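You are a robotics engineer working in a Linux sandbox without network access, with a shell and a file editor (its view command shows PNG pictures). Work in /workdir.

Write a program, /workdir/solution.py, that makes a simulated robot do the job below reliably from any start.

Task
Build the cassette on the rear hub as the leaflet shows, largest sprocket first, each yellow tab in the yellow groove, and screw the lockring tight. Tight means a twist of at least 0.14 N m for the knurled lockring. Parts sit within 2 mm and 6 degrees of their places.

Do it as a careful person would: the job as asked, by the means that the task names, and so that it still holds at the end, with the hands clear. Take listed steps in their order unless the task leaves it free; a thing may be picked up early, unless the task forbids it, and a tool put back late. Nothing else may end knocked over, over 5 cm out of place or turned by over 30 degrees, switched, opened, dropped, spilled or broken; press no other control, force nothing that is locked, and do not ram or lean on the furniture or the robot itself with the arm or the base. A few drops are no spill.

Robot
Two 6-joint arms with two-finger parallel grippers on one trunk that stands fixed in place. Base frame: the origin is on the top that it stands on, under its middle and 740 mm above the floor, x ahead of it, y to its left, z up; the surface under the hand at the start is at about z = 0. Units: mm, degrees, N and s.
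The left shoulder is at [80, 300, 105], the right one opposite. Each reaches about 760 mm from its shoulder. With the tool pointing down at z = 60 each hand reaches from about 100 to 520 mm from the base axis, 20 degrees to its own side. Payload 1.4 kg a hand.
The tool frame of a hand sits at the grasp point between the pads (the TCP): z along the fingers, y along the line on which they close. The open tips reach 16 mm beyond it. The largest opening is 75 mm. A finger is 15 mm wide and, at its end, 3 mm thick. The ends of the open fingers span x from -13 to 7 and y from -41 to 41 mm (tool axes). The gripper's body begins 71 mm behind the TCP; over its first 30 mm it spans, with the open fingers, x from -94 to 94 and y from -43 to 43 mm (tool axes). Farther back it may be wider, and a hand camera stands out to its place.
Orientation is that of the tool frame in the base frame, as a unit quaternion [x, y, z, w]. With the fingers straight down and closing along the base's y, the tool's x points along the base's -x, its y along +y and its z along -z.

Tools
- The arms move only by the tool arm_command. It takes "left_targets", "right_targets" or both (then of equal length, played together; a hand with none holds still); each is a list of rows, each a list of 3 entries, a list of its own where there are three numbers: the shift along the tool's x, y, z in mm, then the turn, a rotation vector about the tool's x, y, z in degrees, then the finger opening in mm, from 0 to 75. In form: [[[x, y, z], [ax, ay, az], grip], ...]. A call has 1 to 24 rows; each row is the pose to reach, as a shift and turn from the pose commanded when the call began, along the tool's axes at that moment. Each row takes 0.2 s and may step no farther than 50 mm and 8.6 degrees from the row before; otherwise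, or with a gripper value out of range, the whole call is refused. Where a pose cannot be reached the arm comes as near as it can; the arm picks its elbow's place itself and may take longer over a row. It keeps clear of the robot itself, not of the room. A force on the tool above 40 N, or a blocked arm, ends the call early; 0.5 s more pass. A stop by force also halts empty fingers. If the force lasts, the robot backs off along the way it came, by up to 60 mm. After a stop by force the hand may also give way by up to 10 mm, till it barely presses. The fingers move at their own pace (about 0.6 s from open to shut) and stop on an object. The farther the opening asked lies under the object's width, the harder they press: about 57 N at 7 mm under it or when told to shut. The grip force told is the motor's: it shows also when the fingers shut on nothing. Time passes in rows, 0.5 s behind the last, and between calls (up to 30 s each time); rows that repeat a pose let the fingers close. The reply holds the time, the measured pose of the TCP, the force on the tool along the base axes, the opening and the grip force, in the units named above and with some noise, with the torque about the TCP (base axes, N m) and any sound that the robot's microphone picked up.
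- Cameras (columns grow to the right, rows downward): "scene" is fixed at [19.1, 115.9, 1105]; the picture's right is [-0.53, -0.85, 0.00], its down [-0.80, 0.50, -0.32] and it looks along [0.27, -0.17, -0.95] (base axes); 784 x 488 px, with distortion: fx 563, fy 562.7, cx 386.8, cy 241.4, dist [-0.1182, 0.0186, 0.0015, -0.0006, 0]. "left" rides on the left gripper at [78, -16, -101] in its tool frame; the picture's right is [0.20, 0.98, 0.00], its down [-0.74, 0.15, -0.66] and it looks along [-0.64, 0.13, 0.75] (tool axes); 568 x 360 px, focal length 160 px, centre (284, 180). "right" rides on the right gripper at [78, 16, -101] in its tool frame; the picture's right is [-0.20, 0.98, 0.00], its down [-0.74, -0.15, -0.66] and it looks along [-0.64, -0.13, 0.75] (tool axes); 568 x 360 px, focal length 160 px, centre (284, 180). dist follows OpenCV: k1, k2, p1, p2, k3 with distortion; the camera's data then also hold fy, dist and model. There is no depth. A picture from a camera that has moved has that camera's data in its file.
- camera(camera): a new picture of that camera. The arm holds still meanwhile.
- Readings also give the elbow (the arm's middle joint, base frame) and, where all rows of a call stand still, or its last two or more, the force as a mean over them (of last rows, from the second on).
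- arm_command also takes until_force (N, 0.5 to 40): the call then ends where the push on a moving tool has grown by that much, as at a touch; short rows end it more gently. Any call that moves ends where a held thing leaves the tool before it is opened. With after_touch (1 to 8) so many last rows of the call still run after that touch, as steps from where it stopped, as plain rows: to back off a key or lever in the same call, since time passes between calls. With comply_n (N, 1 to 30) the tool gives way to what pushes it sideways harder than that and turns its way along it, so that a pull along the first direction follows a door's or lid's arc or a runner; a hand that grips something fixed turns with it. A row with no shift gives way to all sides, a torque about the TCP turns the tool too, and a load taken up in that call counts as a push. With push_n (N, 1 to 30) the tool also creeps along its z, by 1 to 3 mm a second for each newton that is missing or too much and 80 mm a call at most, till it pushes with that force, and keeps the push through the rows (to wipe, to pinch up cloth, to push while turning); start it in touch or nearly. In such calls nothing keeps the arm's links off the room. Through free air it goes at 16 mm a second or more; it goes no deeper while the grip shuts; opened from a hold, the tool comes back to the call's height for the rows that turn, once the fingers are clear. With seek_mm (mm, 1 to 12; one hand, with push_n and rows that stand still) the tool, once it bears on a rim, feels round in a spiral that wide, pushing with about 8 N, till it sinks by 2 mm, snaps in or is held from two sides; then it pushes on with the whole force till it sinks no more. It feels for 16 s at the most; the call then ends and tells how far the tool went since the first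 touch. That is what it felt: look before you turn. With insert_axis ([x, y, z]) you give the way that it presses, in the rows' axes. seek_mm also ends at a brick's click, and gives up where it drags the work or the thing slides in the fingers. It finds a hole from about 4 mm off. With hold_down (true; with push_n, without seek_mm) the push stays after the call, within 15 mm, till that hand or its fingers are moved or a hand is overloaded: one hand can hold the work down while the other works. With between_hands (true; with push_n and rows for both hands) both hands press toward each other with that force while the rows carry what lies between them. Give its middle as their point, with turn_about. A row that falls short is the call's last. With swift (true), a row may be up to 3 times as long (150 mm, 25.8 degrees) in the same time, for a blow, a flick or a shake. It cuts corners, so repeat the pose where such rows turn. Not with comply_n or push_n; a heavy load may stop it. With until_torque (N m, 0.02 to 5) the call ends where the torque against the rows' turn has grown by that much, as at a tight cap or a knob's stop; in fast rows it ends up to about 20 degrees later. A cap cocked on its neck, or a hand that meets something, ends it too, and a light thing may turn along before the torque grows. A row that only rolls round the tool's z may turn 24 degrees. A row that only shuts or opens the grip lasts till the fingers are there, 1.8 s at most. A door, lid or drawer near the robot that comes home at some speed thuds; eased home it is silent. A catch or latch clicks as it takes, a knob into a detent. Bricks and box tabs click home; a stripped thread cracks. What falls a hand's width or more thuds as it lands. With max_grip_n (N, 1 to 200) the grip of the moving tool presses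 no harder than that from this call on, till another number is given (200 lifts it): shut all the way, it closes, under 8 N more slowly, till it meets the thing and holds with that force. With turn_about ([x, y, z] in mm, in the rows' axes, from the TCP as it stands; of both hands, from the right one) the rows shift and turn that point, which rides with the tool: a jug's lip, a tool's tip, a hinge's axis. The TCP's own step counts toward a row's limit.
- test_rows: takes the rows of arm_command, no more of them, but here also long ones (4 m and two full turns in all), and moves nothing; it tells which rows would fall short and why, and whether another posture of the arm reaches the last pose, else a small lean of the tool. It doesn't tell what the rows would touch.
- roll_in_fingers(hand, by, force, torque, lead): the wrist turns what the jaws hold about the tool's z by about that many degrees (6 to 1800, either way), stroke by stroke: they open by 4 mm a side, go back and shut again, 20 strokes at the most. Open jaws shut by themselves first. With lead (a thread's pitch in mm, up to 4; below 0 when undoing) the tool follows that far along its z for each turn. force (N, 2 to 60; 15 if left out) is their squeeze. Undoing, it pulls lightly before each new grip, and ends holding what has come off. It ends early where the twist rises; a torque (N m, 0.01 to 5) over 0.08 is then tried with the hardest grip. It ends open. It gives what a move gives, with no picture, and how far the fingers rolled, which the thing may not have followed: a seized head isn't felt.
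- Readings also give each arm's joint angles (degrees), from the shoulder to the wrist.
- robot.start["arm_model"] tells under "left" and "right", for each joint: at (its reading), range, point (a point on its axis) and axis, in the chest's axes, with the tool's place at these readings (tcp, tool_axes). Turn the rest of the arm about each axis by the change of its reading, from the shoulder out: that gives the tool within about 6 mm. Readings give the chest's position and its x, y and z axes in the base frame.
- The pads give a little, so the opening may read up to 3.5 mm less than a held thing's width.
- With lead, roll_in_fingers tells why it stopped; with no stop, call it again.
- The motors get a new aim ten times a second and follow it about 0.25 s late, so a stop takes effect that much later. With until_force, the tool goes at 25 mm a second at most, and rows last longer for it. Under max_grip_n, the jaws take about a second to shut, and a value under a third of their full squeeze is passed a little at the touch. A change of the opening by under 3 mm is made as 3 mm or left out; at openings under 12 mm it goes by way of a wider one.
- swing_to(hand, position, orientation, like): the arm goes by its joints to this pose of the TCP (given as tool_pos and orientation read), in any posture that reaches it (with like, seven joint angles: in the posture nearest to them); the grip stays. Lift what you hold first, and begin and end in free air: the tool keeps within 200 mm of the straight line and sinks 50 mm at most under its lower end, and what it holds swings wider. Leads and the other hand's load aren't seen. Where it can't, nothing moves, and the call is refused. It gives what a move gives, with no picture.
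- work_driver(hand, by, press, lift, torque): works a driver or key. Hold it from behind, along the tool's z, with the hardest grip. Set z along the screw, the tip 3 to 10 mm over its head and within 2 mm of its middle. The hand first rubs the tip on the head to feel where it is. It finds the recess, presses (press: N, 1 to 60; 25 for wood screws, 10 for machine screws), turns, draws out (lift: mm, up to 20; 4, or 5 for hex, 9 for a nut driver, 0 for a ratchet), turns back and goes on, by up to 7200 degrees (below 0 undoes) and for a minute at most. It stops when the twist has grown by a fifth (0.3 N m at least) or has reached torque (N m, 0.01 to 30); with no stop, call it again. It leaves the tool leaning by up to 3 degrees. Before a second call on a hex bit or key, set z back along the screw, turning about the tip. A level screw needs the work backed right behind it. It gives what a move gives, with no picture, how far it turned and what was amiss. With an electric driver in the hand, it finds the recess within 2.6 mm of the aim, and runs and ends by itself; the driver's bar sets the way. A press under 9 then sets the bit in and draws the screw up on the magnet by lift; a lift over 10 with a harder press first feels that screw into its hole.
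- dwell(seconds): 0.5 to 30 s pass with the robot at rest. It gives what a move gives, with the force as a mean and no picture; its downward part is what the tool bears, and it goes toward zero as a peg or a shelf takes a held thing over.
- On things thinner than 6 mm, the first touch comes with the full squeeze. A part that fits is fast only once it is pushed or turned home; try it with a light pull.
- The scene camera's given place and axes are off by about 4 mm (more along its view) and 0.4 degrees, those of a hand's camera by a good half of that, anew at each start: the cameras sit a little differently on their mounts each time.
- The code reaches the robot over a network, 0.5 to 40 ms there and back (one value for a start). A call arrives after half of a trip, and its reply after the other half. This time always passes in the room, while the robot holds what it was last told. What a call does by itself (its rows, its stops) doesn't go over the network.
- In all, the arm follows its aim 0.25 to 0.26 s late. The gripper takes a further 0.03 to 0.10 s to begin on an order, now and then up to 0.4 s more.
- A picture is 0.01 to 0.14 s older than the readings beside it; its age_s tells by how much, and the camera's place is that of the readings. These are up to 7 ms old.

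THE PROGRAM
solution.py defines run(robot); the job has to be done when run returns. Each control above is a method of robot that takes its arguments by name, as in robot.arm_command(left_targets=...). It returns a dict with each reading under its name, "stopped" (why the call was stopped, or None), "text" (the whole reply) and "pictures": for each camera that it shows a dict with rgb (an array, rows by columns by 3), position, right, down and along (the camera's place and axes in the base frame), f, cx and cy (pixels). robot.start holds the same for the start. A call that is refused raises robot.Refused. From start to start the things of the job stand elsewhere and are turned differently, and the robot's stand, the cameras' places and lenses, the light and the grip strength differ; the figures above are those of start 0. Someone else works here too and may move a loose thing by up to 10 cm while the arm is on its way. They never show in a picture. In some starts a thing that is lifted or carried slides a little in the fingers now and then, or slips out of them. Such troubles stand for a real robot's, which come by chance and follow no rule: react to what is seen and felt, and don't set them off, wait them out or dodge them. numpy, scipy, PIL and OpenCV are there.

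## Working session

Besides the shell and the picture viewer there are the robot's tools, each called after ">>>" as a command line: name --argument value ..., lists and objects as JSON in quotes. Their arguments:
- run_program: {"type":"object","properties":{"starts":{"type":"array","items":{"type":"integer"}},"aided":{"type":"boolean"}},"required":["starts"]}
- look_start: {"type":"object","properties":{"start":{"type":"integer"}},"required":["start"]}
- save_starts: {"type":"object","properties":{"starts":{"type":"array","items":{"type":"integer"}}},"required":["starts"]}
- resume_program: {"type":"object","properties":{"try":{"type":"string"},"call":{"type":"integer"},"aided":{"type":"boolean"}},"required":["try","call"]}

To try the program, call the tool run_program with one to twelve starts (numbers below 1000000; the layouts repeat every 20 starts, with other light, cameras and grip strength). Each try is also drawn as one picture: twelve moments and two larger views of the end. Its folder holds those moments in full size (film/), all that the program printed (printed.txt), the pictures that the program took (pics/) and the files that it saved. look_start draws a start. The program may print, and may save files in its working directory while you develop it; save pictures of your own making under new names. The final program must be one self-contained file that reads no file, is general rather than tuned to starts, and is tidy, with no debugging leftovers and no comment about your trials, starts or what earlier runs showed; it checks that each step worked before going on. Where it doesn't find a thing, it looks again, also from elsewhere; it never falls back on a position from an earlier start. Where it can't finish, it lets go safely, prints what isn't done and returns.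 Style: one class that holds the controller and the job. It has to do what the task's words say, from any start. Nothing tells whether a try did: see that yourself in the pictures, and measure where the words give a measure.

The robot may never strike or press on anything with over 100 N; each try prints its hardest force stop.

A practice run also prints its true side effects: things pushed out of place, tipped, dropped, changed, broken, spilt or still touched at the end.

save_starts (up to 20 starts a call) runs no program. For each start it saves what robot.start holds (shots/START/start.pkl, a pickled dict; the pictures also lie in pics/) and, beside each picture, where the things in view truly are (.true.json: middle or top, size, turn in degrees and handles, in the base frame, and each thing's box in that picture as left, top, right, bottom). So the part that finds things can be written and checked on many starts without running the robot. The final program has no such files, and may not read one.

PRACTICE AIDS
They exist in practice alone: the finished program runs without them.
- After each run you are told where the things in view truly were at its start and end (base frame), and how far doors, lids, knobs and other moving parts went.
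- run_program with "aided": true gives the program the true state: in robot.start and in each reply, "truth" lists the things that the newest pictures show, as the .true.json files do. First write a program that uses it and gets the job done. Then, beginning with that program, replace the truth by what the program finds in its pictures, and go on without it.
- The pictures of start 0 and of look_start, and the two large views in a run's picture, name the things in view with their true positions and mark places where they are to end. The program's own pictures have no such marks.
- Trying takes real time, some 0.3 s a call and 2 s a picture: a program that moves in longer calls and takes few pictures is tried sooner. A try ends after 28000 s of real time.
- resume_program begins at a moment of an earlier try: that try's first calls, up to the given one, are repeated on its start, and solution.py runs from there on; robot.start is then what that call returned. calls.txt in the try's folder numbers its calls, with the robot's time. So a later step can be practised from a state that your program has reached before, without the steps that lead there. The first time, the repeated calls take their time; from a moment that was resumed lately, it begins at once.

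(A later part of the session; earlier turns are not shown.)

```bash
cd /workdir; for s in 1 4 5 8; do echo "== $s"; cat runs/053_start$s/log.txt | cut -c1-600; done
```

```text
== 1
#37 28 l18,20; g -1.2 p1.6; DROP 352.7 -32.5 147.3;28-tooth sprocket: dropped
 rel 15 0.21 -1.8 TRUE [([350.0, -34.0, 141.0], -92.0, 14)] want 106.0
 other 0.73 1.1 4.5 2.1 -14.3 -0.9 -1.3;#66 28 r16,-20 slack5.0; g -10.2 p-3.6; g -1.7 p-2.3;28-tooth sprocket: it was not where it had been seen
 rel 26 0.28 4.6 TRUE [([350.0, -35.0, 139.0], -74.0, 31)] want 106.0
 other 0.80 1.5 6.0 -0.5 -31.4 2.5 13.8;28-tooth sprocket: no grip reaches it
 rel 27 0.27 4.3 TRUE [([350.0, -35.0, 139.0], -74.0, 31)] want 106.0
 other 0.84 1.3 5.8 -0.2 -31.3 2.2 13.8;28-tooth sprocket: no grip reaches it
 rel 28 0.30 4.0 TRUE [([350.0, -35.0, 139.0], -74.0, 31)] want 106.0
 other 0.85 1.3 5.9 -0.3 -31.5 2.3 13.8;28-tooth sprocket: no grip reaches it
 rel 29 0.27 3.8 TRUE [([350.0, -35.0, 139.0], -74.0, 31)] want 106.0
 other 0.82 1.3 5.8 -0.5 -31.2 2.4 13.8;28-tooth sprocket: no grip reaches it
 rel 30 0.27 3.9 TRUE [([350.0, -35.0, 139.0], -74.0, 31)] want 106.0
 other 0.84 1.4 5.3 -1.3 -30.2 2.1 13.7;28-tooth sprocket: no grip reaches it
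 rel 31 0.29 3.5 TRUE [([350.0, -35.0, 139.0], -74.0, 31)] want 106.0
 other 0.84 1.4 5.7 -0.7 -31.5 2.3 13.8;28-tooth sprocket: no grip reaches it
 rel 32 0.28 4.3 TRUE [([350.0, -35.0, 139.0], -74.0, 31)] want 106.0
 other 0.82 1.5 5.9 -0.2 -31.3 2.1 13.7;28-tooth sprocket: no grip reaches it
 rel 33 0.30 3.4 TRUE [([350.0, -35.0, 139.0], -74.0, 31)] want 106.0
 other 0.83 1.4 5.8 -0.7 -31.4 2.2 13.8;28-tooth sprocket: no grip reaches it
 rel 34 0.24 2.2 TRUE [([350.0, -35.0, 139.0], -74.0, 31)] want 106.0
 other 0.76 1.5 5.7 -0.5 -31.3 2.3 13.8;28-tooth sprocket: no grip reaches it
 rel 35 0.27 2.0 TRUE [([350.0, -35.0, 139.0], -74.0, 31)] want 106.0
 other 0.84 1.3 5.6 -0.7 -30.8 2.3 13.8;28-tooth sprocket: no grip reaches it
TROUBLE the 28-tooth sprocket could not be fitted
== 4
#32 28 l14,20; g -1.1 p1.6; DROP 291.0 -34.6 144.8;28-tooth sprocket: dropped
 rel 14 0.15 1.5 TRUE [([300.0, -35.0, 140.0], -83.0, 29)] want 106.0
 other 0.47 0.9 6.5 0.3 -29.6 -0.0 6.1; rel 15 0.17 5.7 TRUE [([300.0, -35.0, 140.0], -83.0, 29)] want 106.0
 other 0.65 0.5 5.4 -0.3 -28.9 0.2 6.1;28-tooth sprocket: no grip reaches it
 rel 16 0.14 1.0 TRUE [([300.0, -35.0, 140.0], -83.0, 29)] want 106.0
 other 0.47 1.2 6.5 0.7 -30.1 0.2 6.1; rel 17 0.17 3.9 TRUE [([300.0, -35.0, 140.0], -83.0, 29)] want 106.0
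 other 0.63 0.3 5.6 -0.4 -28.9 0.1 6.0;28-tooth sprocket: no grip reaches it
 rel 18 0.16 -1.1 TRUE [([300.0, -35.0, 140.0], -83.0, 29)] want 106.0
 other 0.45 0.8 6.3 -0.0 -29.5 0.3 6.1; rel 19 0.19 6.0 TRUE [([300.0, -35.0, 140.0], -83.0, 29)] want 106.0
 other 0.64 0.2 5.6 -0.9 -28.7 0.2 6.0;28-tooth sprocket: no grip reaches it
 rel 20 0.16 -1.8 TRUE [([300.0, -35.0, 140.0], -83.0, 29)] want 106.0
 other 0.46 0.9 6.4 0.1 -29.8 0.5 6.0; rel 21 0.15 1.0 TRUE [([300.0, -35.0, 140.0], -83.0, 29)] want 106.0
 other 0.64 0.5 5.6 -0.8 -28.8 0.2 6.0;28-tooth sprocket: no grip reaches it
 rel 22 0.15 0.5 TRUE [([300.0, -35.0, 140.0], -83.0, 29)] want 106.0
 other 0.44 0.8 6.1 -0.2 -29.0 0.2 6.0; rel 23 0.14 0.6 TRUE [([300.0, -35.0, 140.0], -83.0, 29)] want 106.0
 other 0.64 0.2 5.6 -0.7 -28.7 0.3 6.1;28-tooth sprocket: no grip reaches it
 rel 24 0.16 0.8 TRUE [([300.0, -35.0, 140.0], -83.0, 29)] want 106.0
 other 0.44 0.9 6.3 0.2 -29.5 0.1 6.1; rel 25 0.16 0.4 TRUE [([300.0, -35.0, 140.0], -83.0, 29)] want 106.0
 other 0.62 0.4 5.7 -0.5 -28.8 0.2 6.0;28-tooth sprocket: no grip reaches it
 rel 26 0.17 1.1 TRUE [([300.0, -35.0, 140.0], -83.0, 29)] want 106.0
 other 0.46 0.9 6.3 0.2 -29.6 0.1 6.0; rel 27 0.15 0.6 TRUE [([300.0, -35.0, 140.0], -83.0, 29)] want 106.0
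 other 0.63 0.3 5.7 -0.8 -28.8 0.3 6.1;28-tooth sprocket: no grip reaches it
 rel 28 0.16 2.6 TRUE [([300.0, -35.0, 140.0], -83.0, 29)] want 106.0
 other 0.45 0.9 6.2 -0.1 -28.7 0.1 6.0; rel 29 0.19 6.6 TRUE [([300.0, -35.0, 140.0], -83.0, 29)] want 106.0
 other 0.64 0.2 5.6 -0.5 -28.8 0.1 6.1;28-tooth sprocket: no grip reaches it
 rel 30 0.16 -1.1 TRUE [([300.0, -35.0, 140.0], -83.0, 29)] want 106.0
 other 0.49 0.8 6.4 -0.1 -29.6 0.5 6.0; rel 31 0.11 0.4 TRUE [([300.0, -35.0, 140.0], -83.0, 29)] want 106.0
 other 0.63 0.3 5.5 -0.7 -28.8 0.1 6.0;28-tooth sprocket: no grip reaches it
 rel 32 0.15 2.3 TRUE [([300.0, -35.0, 140.0], -83.0, 29)] want 106.0
 other 0.44 0.9 6.2 -0.1 -28.7 0.1 6.1; rel 33 0.12 -0.5 TRUE [([300.0, -35.0, 140.0], -83.0, 29)] want 106.0
 other 0.66 0.2 5.6 -0.9 -28.8 0.2 6.0;28-tooth sprocket: no grip reaches it
 rel 34 0.17 0.8 TRUE [([300.0, -35.0, 140.0], -83.0, 29)] want 106.0
 other 0.49 0.9 6.5 0.4 -30.1 0.3 6.1; rel 35 0.16 5.8 TRUE [([300.0, -35.0, 140.0], -83.0, 29)] want 106.0
 other 0.65 0.2 5.8 -0.9 -28.8 0.2 5.9;28-tooth sprocket: no grip reaches it
TROUBLE the 28-tooth sprocket could not be fitted
== 5
#32 28 l26,20; g -1.2 p1.1; DROP 345.5 -86.7 148.6;28-tooth sprocket: dropped
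 rel 14 0.19 3.8 TRUE [([355.0, -78.0, 139.0], -86.0, 30)] want 106.0
 other 0.48 -5.7 -2.0 -1.2 9.9 -27.1 1.2; rel 15 0.20 -3.0 TRUE [([355.0, -78.0, 139.0], -86.0, 30)] want 106.0
 other 0.50 -5.1 -3.2 -0.4 10.5 -27.3 0.9;28-tooth sprocket: it was not found
 rel 28 0.21 5.1 TRUE [([355.0, -78.0, 139.0], -86.0, 30)] want 106.0
 other 0.46 -5.3 -2.1 -1.4 9.7 -27.9 1.3; rel 29 0.18 -0.1 TRUE [([355.0, -78.0, 139.0], -86.0, 30)] want 106.0
 other 0.51 -5.3 -2.9 -1.1 10.0 -27.7 1.0;28-tooth sprocket: it was not found
 rel 42 0.22 5.0 TRUE [([355.0, -78.0, 139.0], -86.0, 30)] want 106.0
 other 0.49 -6.0 -2.2 -1.3 9.3 -26.9 1.2; rel 43 0.20 -1.0 TRUE [([355.0, -78.0, 139.0], -86.0, 30)] want 106.0
 other 0.52 -5.4 -2.7 -1.3 10.4 -27.8 0.9;28-tooth sprocket: it was not found
 rel 56 0.21 4.4 TRUE [([355.0, -78.0, 139.0], -86.0, 30)] want 106.0
 other 0.49 -6.0 -1.9 -0.6 10.8 -26.4 1.1; rel 57 0.18 -0.8 TRUE [([355.0, -78.0, 139.0], -86.0, 30)] want 106.0
 other 0.54 -5.4 -2.9 -0.7 10.4 -27.4 0.8;28-tooth sprocket: no grip reaches it
 rel 58 0.20 4.8 TRUE [([355.0, -78.0, 139.0], -86.0, 30)] want 106.0
 other 0.51 -5.8 -2.3 -1.9 10.0 -27.6 1.2; rel 59 0.18 -0.5 TRUE [([355.0, -78.0, 139.0], -86.0, 30)] want 106.0
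 other 0.51 -5.4 -3.0 -0.6 10.3 -27.5 0.8;28-tooth sprocket: it was not found
 rel 72 0.23 5.4 TRUE [([355.0, -78.0, 139.0], -86.0, 30)] want 106.0
 other 0.54 -5.6 -2.1 -1.7 9.8 -27.8 1.2;28-tooth sprocket: no grip reaches it
 rel 73 0.24 6.0 TRUE [([355.0, -78.0, 139.0], -86.0, 30)] want 106.0
 other 0.46 -5.9 -1.9 -0.6 10.7 -26.1 0.9; rel 74 0.20 -0.6 TRUE [([355.0, -78.0, 139.0], -86.0, 30)] want 106.0
 other 0.53 -5.4 -2.5 -1.5 10.3 -27.9 0.8;28-tooth sprocket: it was not found
 rel 87 0.20 3.3 TRUE [([355.0, -78.0, 139.0], -86.0, 30)] want 106.0
 other 0.56 -6.0 -2.2 -2.3 9.9 -27.6 1.1;28-tooth sprocket: no grip reaches it
 rel 88 0.19 3.8 TRUE [([355.0, -78.0, 139.0], -86.0, 30)] want 106.0
 other 0.49 -5.6 -2.2 -1.8 9.7 -27.8 1.3; rel 89 0.18 -0.3 TRUE [([355.0, -78.0, 139.0], -86.0, 30)] want 106.0
 other 0.51 -5.5 -2.2 -1.6 10.5 -27.8 0.9; spotted 96 418.0 -407.6 14.9 y248 t6 [('355.0 -78.0 139.0', -86.0, 30)];#365 28 r14,-60;28-tooth sprocket: it was not where it had been seen
28-tooth sprocket: it was not found
 spotted 114 418.9 -404.8 16.9 y264 t0 [('355.0 -78.0 139.0', -86.0, 30)];#425 28 r14,-20;28-tooth sprocket: it was not where it had been seen
TROUBLE the 28-tooth sprocket could not be fitted
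== 8
#32 28 l32,20; g -1.3 p1.3; DROP 350.7 -125.7 147.4;28-tooth sprocket: dropped
 rel 14 0.22 2.6 TRUE [([353.0, -125.0, 139.0], -88.0, 31)] want 106.0
 other 0.57 -2.4 -4.6 -0.6 26.5 -16.3 -2.6;#61 28 r34,-60 slack2.0; g -1.8 p-0.9; g -2.0 p-0.8; g -2.0 p-0.8; g -2.0 p-0.9;28-tooth sprocket: the grip was not good
#174 28 r36,-60 slack2.0;28-tooth sprocket: it was not where it had been seen
 rel 29 0.16 2.4 TRUE [([352.0, -125.0, 138.0], -101.0, 31)] want 106.0
 other 0.43 -3.1 -4.0 -1.4 24.8 -16.7 -14.0; rel 30 0.24 5.0 TRUE [([352.0, -125.0, 138.0], -101.0, 31)] want 106.0
 other 0.76 -4.3 -5.6 -7.9 26.7 -17.8 -15.6;28-tooth sprocket: no grip reaches it
 rel 31 0.18 3.3 TRUE [([352.0, -125.0, 138.0], -101.0, 31)] want 106.0
 other 0.45 -3.0 -3.9 -0.7 24.8 -16.8 -13.8; rel 32 0.32 6.0 TRUE [([352.0, -125.0, 138.0], -101.0, 31)] want 106.0
 other 0.62 -1.1 -10.8 -3.4 24.9 22.1 -0.5;#198 28 r14,-20 slack2.0;28-tooth sprocket: it was not where it had been seen
 rel 35 0.21 3.3 TRUE [([352.0, -125.0, 138.0], -101.0, 31)] want 106.0
 other 0.51 -3.2 -3.7 -1.2 24.9 -16.9 -14.1; rel 36 0.33 5.6 TRUE [([352.0, -125.0, 138.0], -101.0, 31)] want 106.0
 other 0.76 -4.3 -4.9 -7.2 26.4 -18.5 -15.0;28-tooth sprocket: no grip reaches it
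 rel 37 0.18 1.8 TRUE [([352.0, -125.0, 138.0], -101.0, 31)] want 106.0
 other 0.42 -3.0 -3.9 -1.1 24.9 -16.9 -13.9; rel 38 0.24 3.6 TRUE [([352.0, -125.0, 138.0], -101.0, 31)] want 106.0
 other 0.77 -5.0 -6.2 -8.3 26.7 -18.3 -15.4;28-tooth sprocket: no grip reaches it
 rel 39 0.19 3.3 TRUE [([352.0, -125.0, 138.0], -101.0, 31)] want 106.0
 other 0.44 -3.0 -3.7 -1.0 24.9 -16.9 -14.0; rel 40 0.31 5.5 TRUE [([352.0, -125.0, 138.0], -101.0, 31)] want 106.0
 other 0.81 -5.5 -7.1 -8.2 26.0 -18.0 -15.7;28-tooth sprocket: no grip reaches it
 rel 41 0.17 2.8 TRUE [([352.0, -125.0, 138.0], -101.0, 31)] want 106.0
 other 0.44 -3.2 -3.9 -0.9 24.9 -16.8 -14.1; rel 42 0.31 6.9 TRUE [([352.0, -125.0, 138.0], -101.0, 31)] want 106.0
 other 0.61 -0.8 -12.4 -1.1 24.8 20.8 -0.4;#238 28 r14,100 slack5.0;28-tooth sprocket: it was not where it had been seen
 rel 45 0.19 1.8 TRUE [([352.0, -125.0, 138.0], -101.0, 31)] want 106.0
 other 0.48 -3.3 -3.8 -0.9 25.2 -16.8 -14.1; rel 46 0.35 6.0 TRUE [([352.0, -125.0, 138.0], -101.0, 31)] want 106.0
 other 0.76 -6.4 -6.1 -9.5 27.5 -18.2 -15.8;28-tooth sprocket: no grip reaches it
 rel 47 0.19 2.0 TRUE [([352.0, -125.0, 138.0], -101.0, 31)] want 106.0
 other 0.48 -3.2 -3.9 -0.9 25.1 -16.7 -14.1; rel 48 0.32 4.5 TRUE [([352.0, -125.0, 138.0], -101.0, 31)] want 106.0
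 other 0.48 -4.5 -3.5 -6.1 28.5 -16.1 -35.5;28-tooth sprocket: it was not found
 rel 61 0.18 1.9 TRUE [([352.0, -125.0, 138.0], -101.0, 31)] want 106.0
 other 0.45 -3.4 -4.1 -1.0 24.7 -16.8 -14.0; rel 62 0.20 6.2 TRUE [([352.0, -125.0, 138.0], -101.0, 31)] want 106.0
 other 0.74 -3.8 -5.3 -5.4 25.7 -17.4 -15.0;28-tooth sprocket: no grip reaches it
TROUBLE the 28-tooth sprocket could not be fitted
```

```bash
cd /workdir; wc -l src/*.py; cat src/job.py
```

```text
   178 src/arm.py
    21 src/dbg.py
    98 src/dev.py
    13 src/hook.py
   803 src/job.py
   321 src/vis.py
    27 src/x1.py
    23 src/x10.py
    18 src/x11.py
    16 src/x2.py
    18 src/x3.py
    29 src/x4.py
    18 src/x5.py
    22 src/x6.py
    25 src/x7.py
    20 src/x8.py
    23 src/x9.py
    63 src/xlib.py
     8 src/y1.py
    11 src/y10.py
    26 src/y11.py
    19 src/y12.py
    44 src/y13.py
    29 src/y14.py
     5 src/y2.py
    19 src/y3.py
    17 src/y4.py
    19 src/y5.py
    16 src/y6.py
    31 src/y7.py
    15 src/y8.py
    41 src/y9.py
  2036 total


# The arms.

JOINTS = [0, 1, 3, 4, 5, 6]
FRICTION = (.3, .75, .55, .42, .38, .42)  # degrees by which a moving joint trails its aim
PLAY = np.array([.17, 0, 0, 0, 0, 0])  # degrees by which a link can lie off its motor, either way
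MARGIN = np.array([5, 5, 6, 6, 8, 8])  # degrees that a plan keeps from the joints' limits
STIFFNESS = np.array([1.3, 1.3, 1.3, .45, .3, .18])  # N m per degree that a joint lies off its aim
SCATTER = np.array([.16, .12, .4, .16, .14, .14])  # degrees by which a moved joint misses
TIP = pose(6.8, 0, 15)  # the fingers' lowest corner when the hand leans back
BODY = np.array([(x, y, z) for x in (-94, -45, 0, 45, 94) for y in (-50, 0, 50) for z in (-71, -120)])
BOARD, CRUISE = 9, 185  # heights of the board, and of the fingertips on their way
SHOULDER, CAP = -35.7, 7.3  # heights over the top of the splines: where the first sprocket lies, and the axle's bright cap
THREAD_START, THREAD_END = 14.8, 8.3  # and the lockring's top when it is set on, and when it is home
TIGHT = .3  # N m on the wrist: the twist that is asked for, the wrist's friction and a reserve


def forward(arm, q, part=np.eye(4)):
    """The pose of the tool (or of a part in it) at the joint angles q, and its change per degree of each joint."""
    M, axes, points = np.eye(4), [], []
    for axis, point, angle in zip(arm.axes, arm.points, q - arm.rest):
        axes.append(M[:3, :3] @ axis)
        points.append(apply(M, point))
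        turn = pose(0, 0, 0, *axis * angle)
        turn[:3, 3] = point - turn[:3, :3] @ point
        M = M @ turn
    M = M @ arm.flange @ part
    return M, np.vstack([np.radians(np.cross(axes, M[:3, 3] - np.array(points))).T, np.array(axes).T])


def solve(arm, goal, q, margin=2, offset=0):
    """Joint angles for a pose of the tool, and by how much they miss it. Out of reach, the hand leans further."""
    weight, low, high = np.array([1, 1, 1, .7, .7, .7]), arm.limits[:, 0] + margin, arm.limits[:, 1] - margin
    for _ in range(30):
        M, J = forward(arm, q + offset, TIP)
        miss, J = gap(goal @ TIP, M) * weight, J * weight[:, None]
        step = np.linalg.solve(J.T @ J + .001 * np.eye(6), J.T @ miss)
        J = J * ~((q <= low) & (step < 0) | (q >= high) & (step > 0))
        step = np.linalg.solve(J.T @ J + .001 * np.eye(6), J.T @ miss)
        before, q = q, np.clip(q + step / max(1, abs(step).max() / 20), low, high)
        if abs(q - before).max() < .01:
            break
    return q, norm(miss)


def between(A, B, t):
    M = A @ pose(0, 0, 0, *rvec(inv(A) @ B) * t)
    M[:3, 3] = A[:3, 3] + (B[:3, 3] - A[:3, 3]) * t
    return M


def chain(keys, step, turn):
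    """Poses along the straight lines from key to key."""
    poses = []
    for A, B in zip(keys, keys[1:]):
        way = gap(B, A)
        n = int(max(norm(way[:3]) / step, norm(way[3:]) / turn)) + 1
        poses += [between(A, B, k / n) for k in range(1, n + 1)]
    return poses


def hand(lean, x=0, y=0, z=0):
    """The tool's pose with the fingertips at this place, the camera towards +x and the hand leaning that way."""
    return pose(x, y, z, ay=lean) @ pose(ax=180) @ inv(TIP)


def raised(M, height):
    return pose(z=max(0, height - (M @ TIP)[2, 3])) @ M


class Trouble(Exception):
    """A step did not work."""


class Cassette:
    def __init__(self, robot):
        self.robot, self.hub, self.parts, self.stack = robot, hub(), [], []
        for teeth in range(28, 14, -2):
            self.parts += [sprocket(teeth, 1.8), spacer()]
        self.parts += [sprocket(14, 1.8), sprocket(12, 4.3), lockring()]
        self.things = [self.hub] + self.parts
        self.arms = [self.make_arm(side, robot.start) for side in ('left', 'right')]
        for k, item in enumerate(self.arms + self.things):
            item.slot, item.M, item.last, item.home, item.tried = slice(6 * k, 6 * k + 6), None, None, None, []
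        self.doubt = np.zeros((6 * k + 6, 6 * k + 6))
        for arm in self.arms:
            joints = inv(forward(arm, arm.q)[1])
            self.doubt[arm.slot, arm.slot] = joints @ spread(5, 5, 5, 3, 3, 3) @ joints.T

    # Moving.

    def make_arm(self, side, start):
        model, chest = start['arm_model'][side], pose(*start['chest position'])
        axes = np.array(model['axis'])[JOINTS]
        arm = Bag(side=side, axes=axes / norm(axes, axis=1)[:, None], points=apply(chest, model['point'])[JOINTS],
                  rest=np.array(model['at'])[JOINTS], limits=np.array(model['range'])[JOINTS],
                  flange=chest @ pose(*model['tcp'], *rvec(np.array(model['tool_axes']).T)), offset=np.zeros(6), grip=75,
                  held=None, lag=np.c_[np.zeros(6), FRICTION], lag_doubt=np.tile(spread(.3, .15), (6, 1, 1)))
        arm.limits[2, 0] = 42  # a straighter elbow follows its aim badly
        arm.q = arm.rest
        self.read(arm, start)
        arm.aim = arm.motors
        view = make_view(start['pictures'][side])
        tool = inv(view.pose) @ self.tool(arm)
        arm.mount = inv(search(view, tool, finger_edges(arm.width), spread(4, 4, 4, .3, .3, .3)).M)
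        return arm

    def read(self, arm, reply):
        side = arm.side
        told = pose(*reply[side + '_tool_pos'], *Rotation.from_quat(reply[side + '_orientation']).as_rotvec(degrees=True))
        arm.motors = solve(arm, told, np.array(reply[side + '_joint angles'])[JOINTS], -30)[0]
        arm.q = np.clip(arm.q, arm.motors - PLAY, arm.motors + PLAY)
        arm.width, arm.torque = reply[side + '_width'], np.array(reply[side + '_wrist_torque'])

    def tool(self, arm):
        """Where the tool is believed to be."""
        return forward(arm, arm.q + arm.offset)[0]

    def command(self, arm, aims, **options):
        origin, before = inv(forward(arm, arm.aim)[0]), arm.q
        rows = [six(origin @ forward(arm, aim)[0]).tolist() for aim in aims]
        reply = self.robot.arm_command(**{arm.side + '_targets': [[row[:3], row[3:], arm.grip] for row in rows]}, **options)
        for aim in aims:
            arm.q = np.clip(arm.q, aim - arm.lag @ [1, 1] - PLAY, aim - arm.lag @ [1, -1] + PLAY)
        self.read(arm, reply)
        cut = reply['stopped'] or 'out of reach' in reply['text']
        arm.aim = arm.motors if cut else aims[-1]
        travel = abs(arm.q - before)
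        self.loosen(arm, *.01 + .04 * travel + np.minimum(travel, [.15, 0, 0, 0, .15, .15]))
        arm.lag_doubt += spread(.025 + .008 * travel.max(), .01 + .004 * travel.max())
        if cut:
            arm.lag[:, 0], arm.lag_doubt[:, 0, 0] = 0, .5
        if arm.held and arm.width < arm.held_width - 4:
            arm.held.last, arm.held = self.tool(arm) @ arm.hold, None
            raise Trouble('it slipped out of the fingers')
        return not cut

    def play(self, arm, path, free=True, **options):
        """Follow a list of joint angles; False if stopped. A moving joint is led by what its friction holds it back,
        and a still one is aimed at the middle of its friction, where it stays put."""
        aims, mark, way = [arm.aim], arm.q, np.zeros(6)
        for q in path:
            moving = abs(q - mark) > .02
            way, mark = np.where(moving, np.sign(q - mark), way), np.where(moving, q, mark)
            if not free:
                way = np.clip((q - arm.q) / .15, -1, 1)
            aim = q + arm.lag[:, 0] + (arm.lag[:, 1] + PLAY) * way + (arm.motors - arm.q) * (1 - abs(way))
            aim = np.clip(aim, arm.limits[:, 0] + .3, arm.limits[:, 1] - .3)
            step = gap(forward(arm, aim)[0], forward(arm, aims[-1])[0])
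            aims += list(np.linspace(aims[-1], aim, int(max(norm(step[:3]) / 42, norm(step[3:]) / 7.5)) + 2)[1:])
        for k in range(1, len(aims), 24):
            if not self.command(arm, aims[k:k + 24], **options):
                return False
        for j in np.flatnonzero(way * free):
            h = np.array([1, way[j]])
            gain = arm.lag_doubt[j] @ h / (h @ arm.lag_doubt[j] @ h + SCATTER[j] ** 2)
            arm.lag[j] += gain * np.clip(q[j] + PLAY[j] * way[j] - arm.motors[j], -.7, .7)
            arm.lag_doubt[j] -= np.outer(gain, h @ arm.lag_doubt[j])
        return True

    def follow(self, arm, goals, **options):
        path = [arm.q]
        for goal in goals:
            path.append(solve(arm, goal, path[-1], offset=arm.offset)[0])
        return self.play(arm, path[1:], **options)

    def go(self, arm, *goals, step=30, **options):
        """Move the tool along straight lines, easing off at the end."""
        poses = chain([self.tool(arm), *goals], step, 6)
        if step > 6:
            poses[-1:] = [between(([self.tool(arm)] + poses)[-2], poses[-1], t) for t in (.65, .9, 1)]
        return self.follow(arm, poses, **options)

    def travel(self, arm, goal):
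        """Move the tool over the hub's height to the goal."""
        here = self.tool(arm)
        direct = all(self.clearance(M) > 40 for M in chain([here, goal], 20, 10)) and not arm.held
        low = max((here @ TIP)[2, 3], (goal @ TIP)[2, 3], 60)
        return self.go(arm, *(raised(M, low if direct else CRUISE) for M in (here, goal)), goal)

    def settle(self, arm, goal, part, within):
        """Bring a part (pose in the tool) within these bounds of the goal, by those joints that are worth their scatter."""
        axes, resting = np.kron(np.eye(2), goal[:3, :3].T) / np.array(within)[:, None], False
        for tries in range(20):
            M, J = forward(arm, arm.q + arm.offset, part)
            miss, J = axes @ gap(goal, M), axes @ J
            best, step = .8 * miss @ miss, None
            for use in product((0, 1), repeat=6):
                K = J * use
                x = np.linalg.solve(K.T @ K + .05 * np.eye(6), K.T @ miss)
                cost = norm(miss - K @ x) ** 2 + norm(.4 * SCATTER * K) ** 2
                if cost < best:
                    best, step = cost, x
            if abs(miss).max() < 1 + tries / 25 or step is None or abs(step).max() > 5:
                if resting:
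                    break
                resting = self.play(arm, [arm.q])
            else:
                resting = not self.play(arm, [arm.q + step * share for share in (.2, .6, 1)])

    def jaws(self, arm, opening, force=200):
        arm.grip, arm.held = float(np.clip(opening, 0, 75)), None
        self.command(arm, [arm.aim] * (6 if opening < arm.width else 4), max_grip_n=force)

    def post(self, arm, x, y, z, lean=0):
        return pose(x, y, az=bearing(arm.points[0, :2] - (x, y))) @ hand(lean, z=z)

    def park(self, arm):
        goal = self.post(arm, arm.points[0, 0] + 170, arm.points[0, 1] * 1.35, CRUISE)
        if norm(gap(goal, self.tool(arm))[:3]) > 40:
            self.travel(arm, goal)

    def clearance(self, tool):
        """How far the hand keeps from the hub and its sprockets."""
        points = apply(tool, np.vstack([BODY, finger_corners(60, 1), finger_corners(60, -1)]))
        if self.hub.M is None:
            return points[:, 2].min() - 130
        x, y, z = apply(inv(self.hub.M), points).T
        return np.maximum(np.hypot(x, y) - 60, z - 9).min()

    # Seeing. One Kalman filter holds the joints' unknown offsets and the poses of all things.

    def loosen(self, item, *sigmas):
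        self.doubt[item.slot, item.slot] += spread(*sigmas)

    def put(self, thing, M, *sigmas, like=None):
        """Believe that the thing is at M, either on its own or fixed to another thing."""
        thing.M = M
        self.doubt[thing.slot] = self.doubt[like.slot] if like else 0
        self.doubt[:, thing.slot] = self.doubt[:, like.slot] if like else 0
        self.loosen(thing, *sigmas)

    def lose(self, *things):
        for thing in things:
            thing.last, thing.M = thing.M, None

    def on_hub(self, part):
        return part.M is not None and part is not self.hub and part.M[2, 3] > 90

    def in_sight(self, view, thing):
        """The thing's edges that neither the hub nor what is on it hides."""
        rows, eye = thing.edges, view.pose[:3, 3]
        if thing is self.hub:
            front = bearing(apply(inv(thing.M), eye))
            flanges = [arc(29.5, front + np.r_[45:131:12, -45:-131:-12], z=z, wall=2.2) for z in (-41.4, -94.1)]
            rows = np.vstack([rows, *flanges, arc(8.5, front + np.arange(-84, 85, 6), LIGHT, z=CAP)])
        if self.hub.M is None:
            return rows
        points, eye = apply(inv(self.hub.M) @ thing.M, rows[:, :3]), apply(inv(self.hub.M), eye)
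        seen = np.ones(len(rows), bool)
        discs = [(17, z - 3) for z in range(-120, 4, 4)] + [(29.5, -44), (29.5, -97)]
        for r, z in discs + [(part.radius, part.M[2, 3] - self.hub.M[2, 3]) for part in self.parts if part is not thing and self.on_hub(part)]:
            t = ((z - points[:, 2]) / (eye[2] - points[:, 2]))[:, None]
            inside = norm(points[:, :2] * (1 - t) + t * eye[:2], axis=1) < r + 1
            seen &= ~inside | (points[:, 2] > z - .5) | (r == 17) & (rows[:, 12] == YELLOW[2]) & (thing is self.hub)
        return rows[seen]

    def worth(self, view, thing):
        """About how much the picture can tell of the thing."""
        P = apply(inv(view.pose) @ thing.M, self.in_sight(view, thing)[:, :3])
        if len(P) < 20 or (view.pose[2, 3] - thing.M[2, 3]) < .3 * norm(P, axis=1).min():
            return 0
        free = (sample(view.free, project(view, P)[None])[0] > .99) & (P[:, 2] > 20)
        return (free * (100 / norm(P, axis=1)) ** 2).sum() * (free.sum() > (25 if thing in self.stack else .3 * len(thing.edges)))

    def locate(self, arm, view, thing, start=None, least=.5):
        """Fit the thing in the picture and correct all beliefs by it; None if it is not where it should be."""
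        guess, edges = inv(view.pose) @ thing.M, self.in_sight(view, thing)
        H = np.zeros((6, len(self.doubt)))
        H[:, arm.slot], H[:, thing.slot] = -forward(arm, arm.q + arm.offset, inv(self.tool(arm)) @ thing.M)[1], np.eye(6)
        H = np.kron(np.eye(2), thing.M[:3, :3].T) @ H
        ray = np.r_[inv(guess)[:3, 3], 0, 0, 0]
        S = H @ self.doubt @ H.T + .003 ** 2 * np.outer(ray, ray) + spread(*[.001 * norm(ray)] * 3, .2, .2, .2)
        fit = search(view, guess, edges, S) if start is None else refine(view, start, edges, guess, S)
        self.note('fit', thing, fit)
        if fit.score < least or fit.surprise > 40:
            return None
        gain = self.doubt @ H.T @ inv(S)
< truncated lines 314-541 >
...""How far the fingertip that is nearer to the part's middle stands out under it."""
        tips = apply(inv(hold), [finger_corners(plan.width, side)[0] for side in (-1, 1)])
        return -plan.part.thick - (tips[norm(tips[:, :2], axis=1).argmin(), 2] if plan.wide else tips[:, 2].mean())

    def watch(self, arm, part):
        """Look at a part that should be in plain sight, and tell how far the fingers reach under it."""
        if not any(part in self.look(arm, part).found for _ in range(2)):
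            self.lose(part)
            raise Trouble('it was not where it had been seen')
        return inv(self.tool(arm)) @ part.M

    def pick(self, plan):
        arm, part, within = plan.arm, plan.part, .6 if plan.wide else 1
        opening, close = plan.width + 2 * plan.slack, min(1.6, plan.slack / 4)
        self.park(self.arms[arm is self.arms[0]])
        arm.grip = min(75, opening)
        self.travel(arm, part.M @ pose(z=30 if self.on_hub(part) else 50) @ plan.grip)
        for height, step in (10, 20), (0, 4):
            self.watch(arm, part)
            self.go(arm, part.M @ pose(z=height) @ plan.grip, step=step)
            if height and self.on_hub(part):
                self.watch(arm, part)
                self.settle(arm, part.M @ pose(z=5), inv(plan.grip), (close, close, 2, 1, 1, 2.5))
        for _ in range(4):
            self.watch(arm, part)
            self.settle(arm, part.M, inv(plan.grip), (close, close, within / 2, 1, 1, 2.5))
            self.jaws(arm, plan.width - 10)
            self.loosen(part, 1.5, 1.5, .25, .7, .7, 2)
            if tilt_of(part.M) > 2:
                self.loosen(part, 0, 0, 1, 2, 2, 0)
            hold = self.watch(arm, part)
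            self.note('gripped', part, plan, self.below(plan, hold))
            if abs(arm.width - plan.width + 1) < 3.5 and abs(self.below(plan, hold) - plan.below) < within:
                arm.held, arm.hold, arm.held_width, part.M = part, hold, arm.width, None
                return self.go(arm, pose(z=15) @ self.tool(arm), step=5)
            self.jaws(arm, opening)
            self.loosen(part, 1, 1, .25, .3, .3, 1)
        raise Trouble('the grip was not good')

    def lay(self, arm):
        """Put the held part back on its rest."""
        part = arm.held
        place = self.resting(arm, part, inv(arm.hold))
        place = part.home if place is None else place
        self.travel(arm, pose(z=30) @ place @ inv(arm.hold))
        self.look(arm)
        self.go(arm, pose(z=.5) @ place @ inv(arm.hold), step=4)
        self.jaws(arm, arm.width + 13)
        part.last = place

    def withdraw(self, arm):
        """Put back what the hand holds, open it and lift it."""
        if arm.held:
            self.lay(arm)
        elif arm.grip < arm.width - 2:
            self.jaws(arm, arm.width + 9)
        tool = self.tool(arm)
        goal = raised(tool, CRUISE if self.clearance(tool) < 10 else 60)
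        if goal[2, 3] > tool[2, 3] + 10:
            self.go(arm, goal, step=10)

    # Threading a part onto the splines.

    def top(self, plan):
        """The frame on top of the splines whose x points to the side that the part is tipped to."""
        return self.hub.M @ pose(az=plan.turn)

    def underside(self, plan):
        """The middle of the held part's underside, in the tool."""
        return plan.arm.hold @ plan.frame @ pose(z=-plan.part.thick)

    def over(self, plan, out, across, z, tilt, yaw=0, roll=0):
        """The tool's pose that puts the held part there."""
        return self.top(plan) @ pose(out, across, z, roll, tilt) @ pose(az=yaw) @ inv(self.underside(plan))

    def where(self, plan):
        return six(inv(self.top(plan)) @ self.tool(plan.arm) @ self.underside(plan))

    def guide(self, plan, keys, step=1.5):
        return self.follow(plan.arm, chain([self.over(plan, *key) for key in keys], step, 2), free=False)

    def press(self, plan, *keys):
        """Lead the held part through these places (out, across, z, tilt, yaw) while it bears inwards and down with these forces."""
        arm, q, path = plan.arm, plan.arm.q, []
        for *place, inwards, down in keys:
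            q = solve(arm, self.over(plan, *place), q, offset=arm.offset)[0]
            lever = np.degrees(forward(arm, q + arm.offset, self.underside(plan))[1][:3]) / 1000
            path.append(q - self.top(plan)[:3, :3] @ [inwards, 0, down] @ lever / STIFFNESS)
        return self.play(arm, path, free=False)

    def land(self, plan, out, across):
        """Lower the tipped part at this place by the shoulder alone, till the low side of its bore is beside the splines."""
        arm, low = plan.arm, plan.tilt / 8 * (1 if plan.wide else .5)
        q = solve(arm, self.over(plan, out, across, plan.tilt / 5, plan.tilt), arm.q, offset=arm.offset)[0] + arm.offset
        lift = np.eye(6)[1] / forward(arm, q, self.underside(plan))[1][2, 1]
        start = forward(arm, q + 4 * lift, self.underside(plan))[0]
        self.go(arm, start @ inv(self.underside(plan)), step=4)
        self.look(arm, self.hub)
        self.settle(arm, start, self.underside(plan), (1, .8, 2, 2, 2, 1))
        for extra in (0, 1.5, 3):
            if self.where(plan)[2] > low + 1.8:
                self.play(arm, [arm.q - lift * (self.where(plan)[2] - low + extra) * n / 4 for n in range(1, 5)], free=False)

    def hook(self, plan, side):
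        """Pull the tipped part's bore against the splines, sweep it sideways and rock it till the teeth mesh, and
        level it as far as the fingers allow. Tells whether it then stays centred."""
        arm, tilt, k = plan.arm, plan.tilt, plan.tilt / 20
        out, across = (3.5, 2.5 * side) if plan.wide else (4.5, 0)
        self.land(plan, out, across)
        z = (3.5 if plan.wide else 1.5) * k
        self.press(plan, *np.linspace((*self.where(plan)[:2], z, tilt, 0, 0, 1), (2 * k, across, z, tilt, 0, 3, 1.7), 4))
        if plan.part.kind == 'sprocket':
            self.press(plan, *[(1.5 * k, v * side, .85 * z, tilt, 1.5 * (-1) ** (n // 2), 3, 1.7) for n, v in enumerate(np.linspace(2, -2.5, 8))])
            self.press(plan, *[(k, v * side, .6 * z, tilt, yaw, 3, 1.7) for v, yaw in ((-1.3, 1.5), (0, 1.5), (1.5, -1.5), (.7, -1), (0, 0))])
            below = self.below(plan, arm.hold)
            z, end = (below - .7, np.clip(4.4 + 1.8 * below, 5.5, 7.5)) if plan.wide else (0, tilt / 2)
            self.press(plan, *np.linspace((k, 0, k, tilt, 0, 2.5, 1.7), (0, 0, z, end, 0, 2.5, 1.7), 6))
            for roll in (4 * side, -6 * side, 0):
                self.look(arm, self.hub)
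                self.note('level', self.where(plan)[:5])
                if self.where(plan)[0] < .4 or not roll:
                    break
                self.press(plan, *[(0, 0, z + abs(r) / 4, end, 0, r, 2.5, 1.7) for r in roll * np.array([.5, 1, 1, .5, 0, -.5, -1, -1, -.5, 0, .15, 0])])
            k, tilt = 0, end
        if not plan.wide:
            self.press(plan, *np.linspace((k, 0, k, tilt, 0, 2.5, 1.7), (0, 0, -2, 0, 0, 1.5, 1.7), 6), (0, 0, -3.5, 0, 0, 0, 1.7), (0, 0, -4, 0, 0, 0, 1.7))
            self.look(arm, self.hub)
        out, across, z, roll, tilt, _ = self.where(plan)
        self.note('hooked', self.where(plan), 'p%.1f' % self.below(plan, arm.hold))
        if plan.wide:
            return -1 < out < .4 and abs(across) < 1.3 and z < 2.2 and abs(roll) < 3.5 and tilt < 9
        return z < -1.3 and np.hypot(out, across) < 2

    def bring(self, plan):
        """Carry the held part over the hub and look at both."""
        arm = plan.arm
        self.travel(arm, self.over(plan, 0, 0, 32, 0))
        self.go(arm, self.over(plan, 0, 0, 28, plan.tilt))
        if not any({self.hub, *self.stack} & {*self.look(arm, self.hub).found} for _ in range(2)):
            self.lose(self.hub, *self.stack)
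            raise Trouble('the hub was not where it had been seen')
        if plan.wide and not .5 < self.below(plan, arm.hold) < 3:
            raise Trouble('it has slid in the fingers')
        self.go(arm, self.over(plan, plan.tilt / 20, 0, 14, plan.tilt), step=10)

    def mount(self, plan):
        arm, part = plan.arm, plan.part
        self.bring(plan)
        for side in (1, -1, 1, -1):
            if self.hook(plan, side):
                break
            out, across, z, _, tilt, _ = self.where(plan)
            self.guide(plan, [(out, across, z, tilt), (out, across, 5, tilt), (2, across, 8, plan.tilt)], 3)
        else:
            raise Trouble('its teeth did not mesh')
        floor = part.seat - part.thick + self.below(plan, arm.hold)
        _, across, z, *_ = self.where(plan)
        if not plan.wide and floor < z - 3:
            self.go(arm, self.over(plan, 0, across, floor + 1, 0), step=4, free=False)
        self.release(arm, 22)

    def release(self, arm, height):
        """Let the held part go on the hub, and see where it has got to."""
        part = arm.held
        self.jaws(arm, arm.width + 9)
        self.go(arm, raised(self.tool(arm), self.hub.M[2, 3] + height), step=8)
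        part.last = self.hub.M
        self.spot_on_hub(self.look(arm, self.hub), part, .4)

    def tamp(self, part):
        """Push a part that is stuck on the splines down to its place with both fingertips."""
        arm, idle = sorted(self.arms, key=lambda arm: norm(arm.points[0] - self.hub.M[:3, 3]))

        def goal(z, lean):
            return self.post(arm, *self.hub.M[:3, 3] + [0, 0, z], lean)

        lean = next((lean for lean in range(14, 40, 2) if self.reaches(arm, goal(15, lean))), 40)
        self.lose(part)
        self.park(idle)
        arm.grip = 38
        self.travel(arm, goal(15, lean))
        self.look(arm, self.hub)
        self.settle(arm, goal(5, lean), np.eye(4), (1, 1, 2, 2, 2, 4))
        self.go(arm, goal(part.seat - 3, lean), step=4, until_force=15)
        self.go(arm, goal(22, lean), step=8)
        self.spot_on_hub(self.look(arm, self.hub), part, .4)

    # Screwing the lockring.

    def set_on(self, plan):
        """Set the lockring flat on its thread."""
        arm = plan.arm
        self.bring(plan)
        self.look(arm, self.hub)
        self.settle(arm, self.top(plan) @ pose(z=12), self.underside(plan), (.5, .5, 2, 1, 1, 5))
        self.press(plan, *np.linspace((0, 0, 11, 0, 0, 0, 0), (0, 0, 7, 0, 0, 0, 1), 5))
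        self.release(arm, 0)

    def strokes(self, arm, ring):
        """The tool's poses, from the lockring's top, along the widest clockwise stroke that the arm can make."""
        middle = bearing(apply(inv(self.hub.M), arm.points[0]))
        for swing, lean in product((42, 36, 30, 24, 18), range(14, 37, 2)):
            poses = [pose(az=middle + a) @ hand(lean, 3, 0, -5.5) for a in np.arange(swing, -swing - 1, -6)]
            if self.reaches(arm, *(self.hub.M @ pose(z=z) @ M for M in (poses[0], poses[-1]) for z in (ring.seat, THREAD_END))):
                return poses
        raise Trouble('the arm cannot turn it')

    def screw(self, ring):
        """Turn the lockring stroke by stroke till it bears on the cassette, and tighten it."""
        arm, idle = sorted(self.arms, key=lambda arm: norm(arm.points[0] - self.hub.M[:3, 3]))
        poses, opening = self.strokes(arm, ring), 2 * ring.radius + 12
        swing = 6 * (len(poses) - 1)
        self.note('strokes', swing, round(180 - tilt_of(poses[0])))
        self.park(idle)
        arm.grip = opening
        self.travel(arm, self.hub.M @ pose(z=ring.seat + 15) @ poses[0])
        for turned in range(0, 12 * 360, swing):
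            if not any(ring in self.look(arm, ring).found for _ in range(2)) or turned > 900 and ring.seat > THREAD_START - .8:
                self.lose(self.stack.pop())
                raise Trouble('it is not on its thread')
            ring.seat = max(THREAD_END, ring.M[2, 3] - self.hub.M[2, 3])
            path = [self.hub.M @ pose(z=ring.seat) @ M for M in poses]
            if (abs(gap(path[0], self.tool(arm))[:3]) > (2.5, 2.5, 1)).any():
                self.settle(arm, path[0], np.eye(4), (2, 2, .8, 2, 2, 4))
            twist = self.twist(arm) if ring.seat < THREAD_END + 1 else 0
            self.note('stroke', ring, turned, twist)
            if twist > TIGHT:
                return self.jaws(arm, opening)
            self.jaws(arm, 0, 20)
            whole = self.follow(arm, path[1:], until_torque=.15)
            self.jaws(arm, opening)
            self.follow(arm, path[-2::-1] if whole else chain([self.tool(arm), path[0]], 5, 6))
            ring.M = pose(z=-swing / 400 * whole) @ ring.M
            self.loosen(ring, 0, 0, .2, 0, 0, 0)
        raise Trouble('it did not get tight')

    def twist(self, arm):
        """Grip the lockring hard and wind up the wrist; tells the twist that the lockring withstands."""
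        self.jaws(arm, 0)
        before = arm.torque[2]
        for _ in range(2):
            self.command(arm, [arm.aim + np.eye(6)[5] * 1.7])
        twist = arm.torque[2] - before
        self.command(arm, [arm.motors])
        return twist

    # The job.

    def advance(self, part):
        """Do the next thing that brings the part nearer to its place; tells whether it is finished."""
        for arm in self.arms:
            self.withdraw(arm)
        if self.hub.M is None:
            self.find_hub()
        if part.M is None:
            self.find(part)
        if part not in self.stack:
            if self.on_hub(part) and part.M[2, 3] < self.hub.M[2, 3] + part.thick - 2 and tilt_of(part.M) < 12:
                self.tamp(part)
            else:
                plan = self.plan(part)
                self.note('plan', part, plan)
                self.pick(plan)
                if plan.direct:
                    (self.set_on if part.kind == 'lockring' else self.mount)(plan)
        if part.kind == 'lockring' and part in self.stack:
            self.screw(part)
        return part in self.stack

    def fit(self, part):
        for _ in range(12):
            try:
                if self.advance(part):
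                    return
            except Trouble as trouble:
                print(f'{part.name}: {trouble}')
        raise Trouble(f'the {part.name} could not be fitted')

    def build(self):
        self.find_hub()
        self.survey(self.parts, [self.hub.M[:2, 3] + step for step in product((-100, 10), (-260, -130, 130, 260))], 80)
        self.proceed()

    def proceed(self):
        for part in self.parts[len(self.stack):]:
            if part.kind == 'spacer':
                spacers = [other for other in self.parts if other.kind == 'spacer' and other not in self.stack]
                part = min(spacers, key=lambda other: -other.M[1, 3] if other.M is not None else 1e9)
            part.seat = THREAD_START if part.kind == 'lockring' else (self.stack[-1].seat if self.stack else SHOULDER) + part.thick
            self.fit(part)
        for arm in self.arms:
            self.withdraw(arm)
            self.park(arm)

    def note(self, *what):
        pass
```

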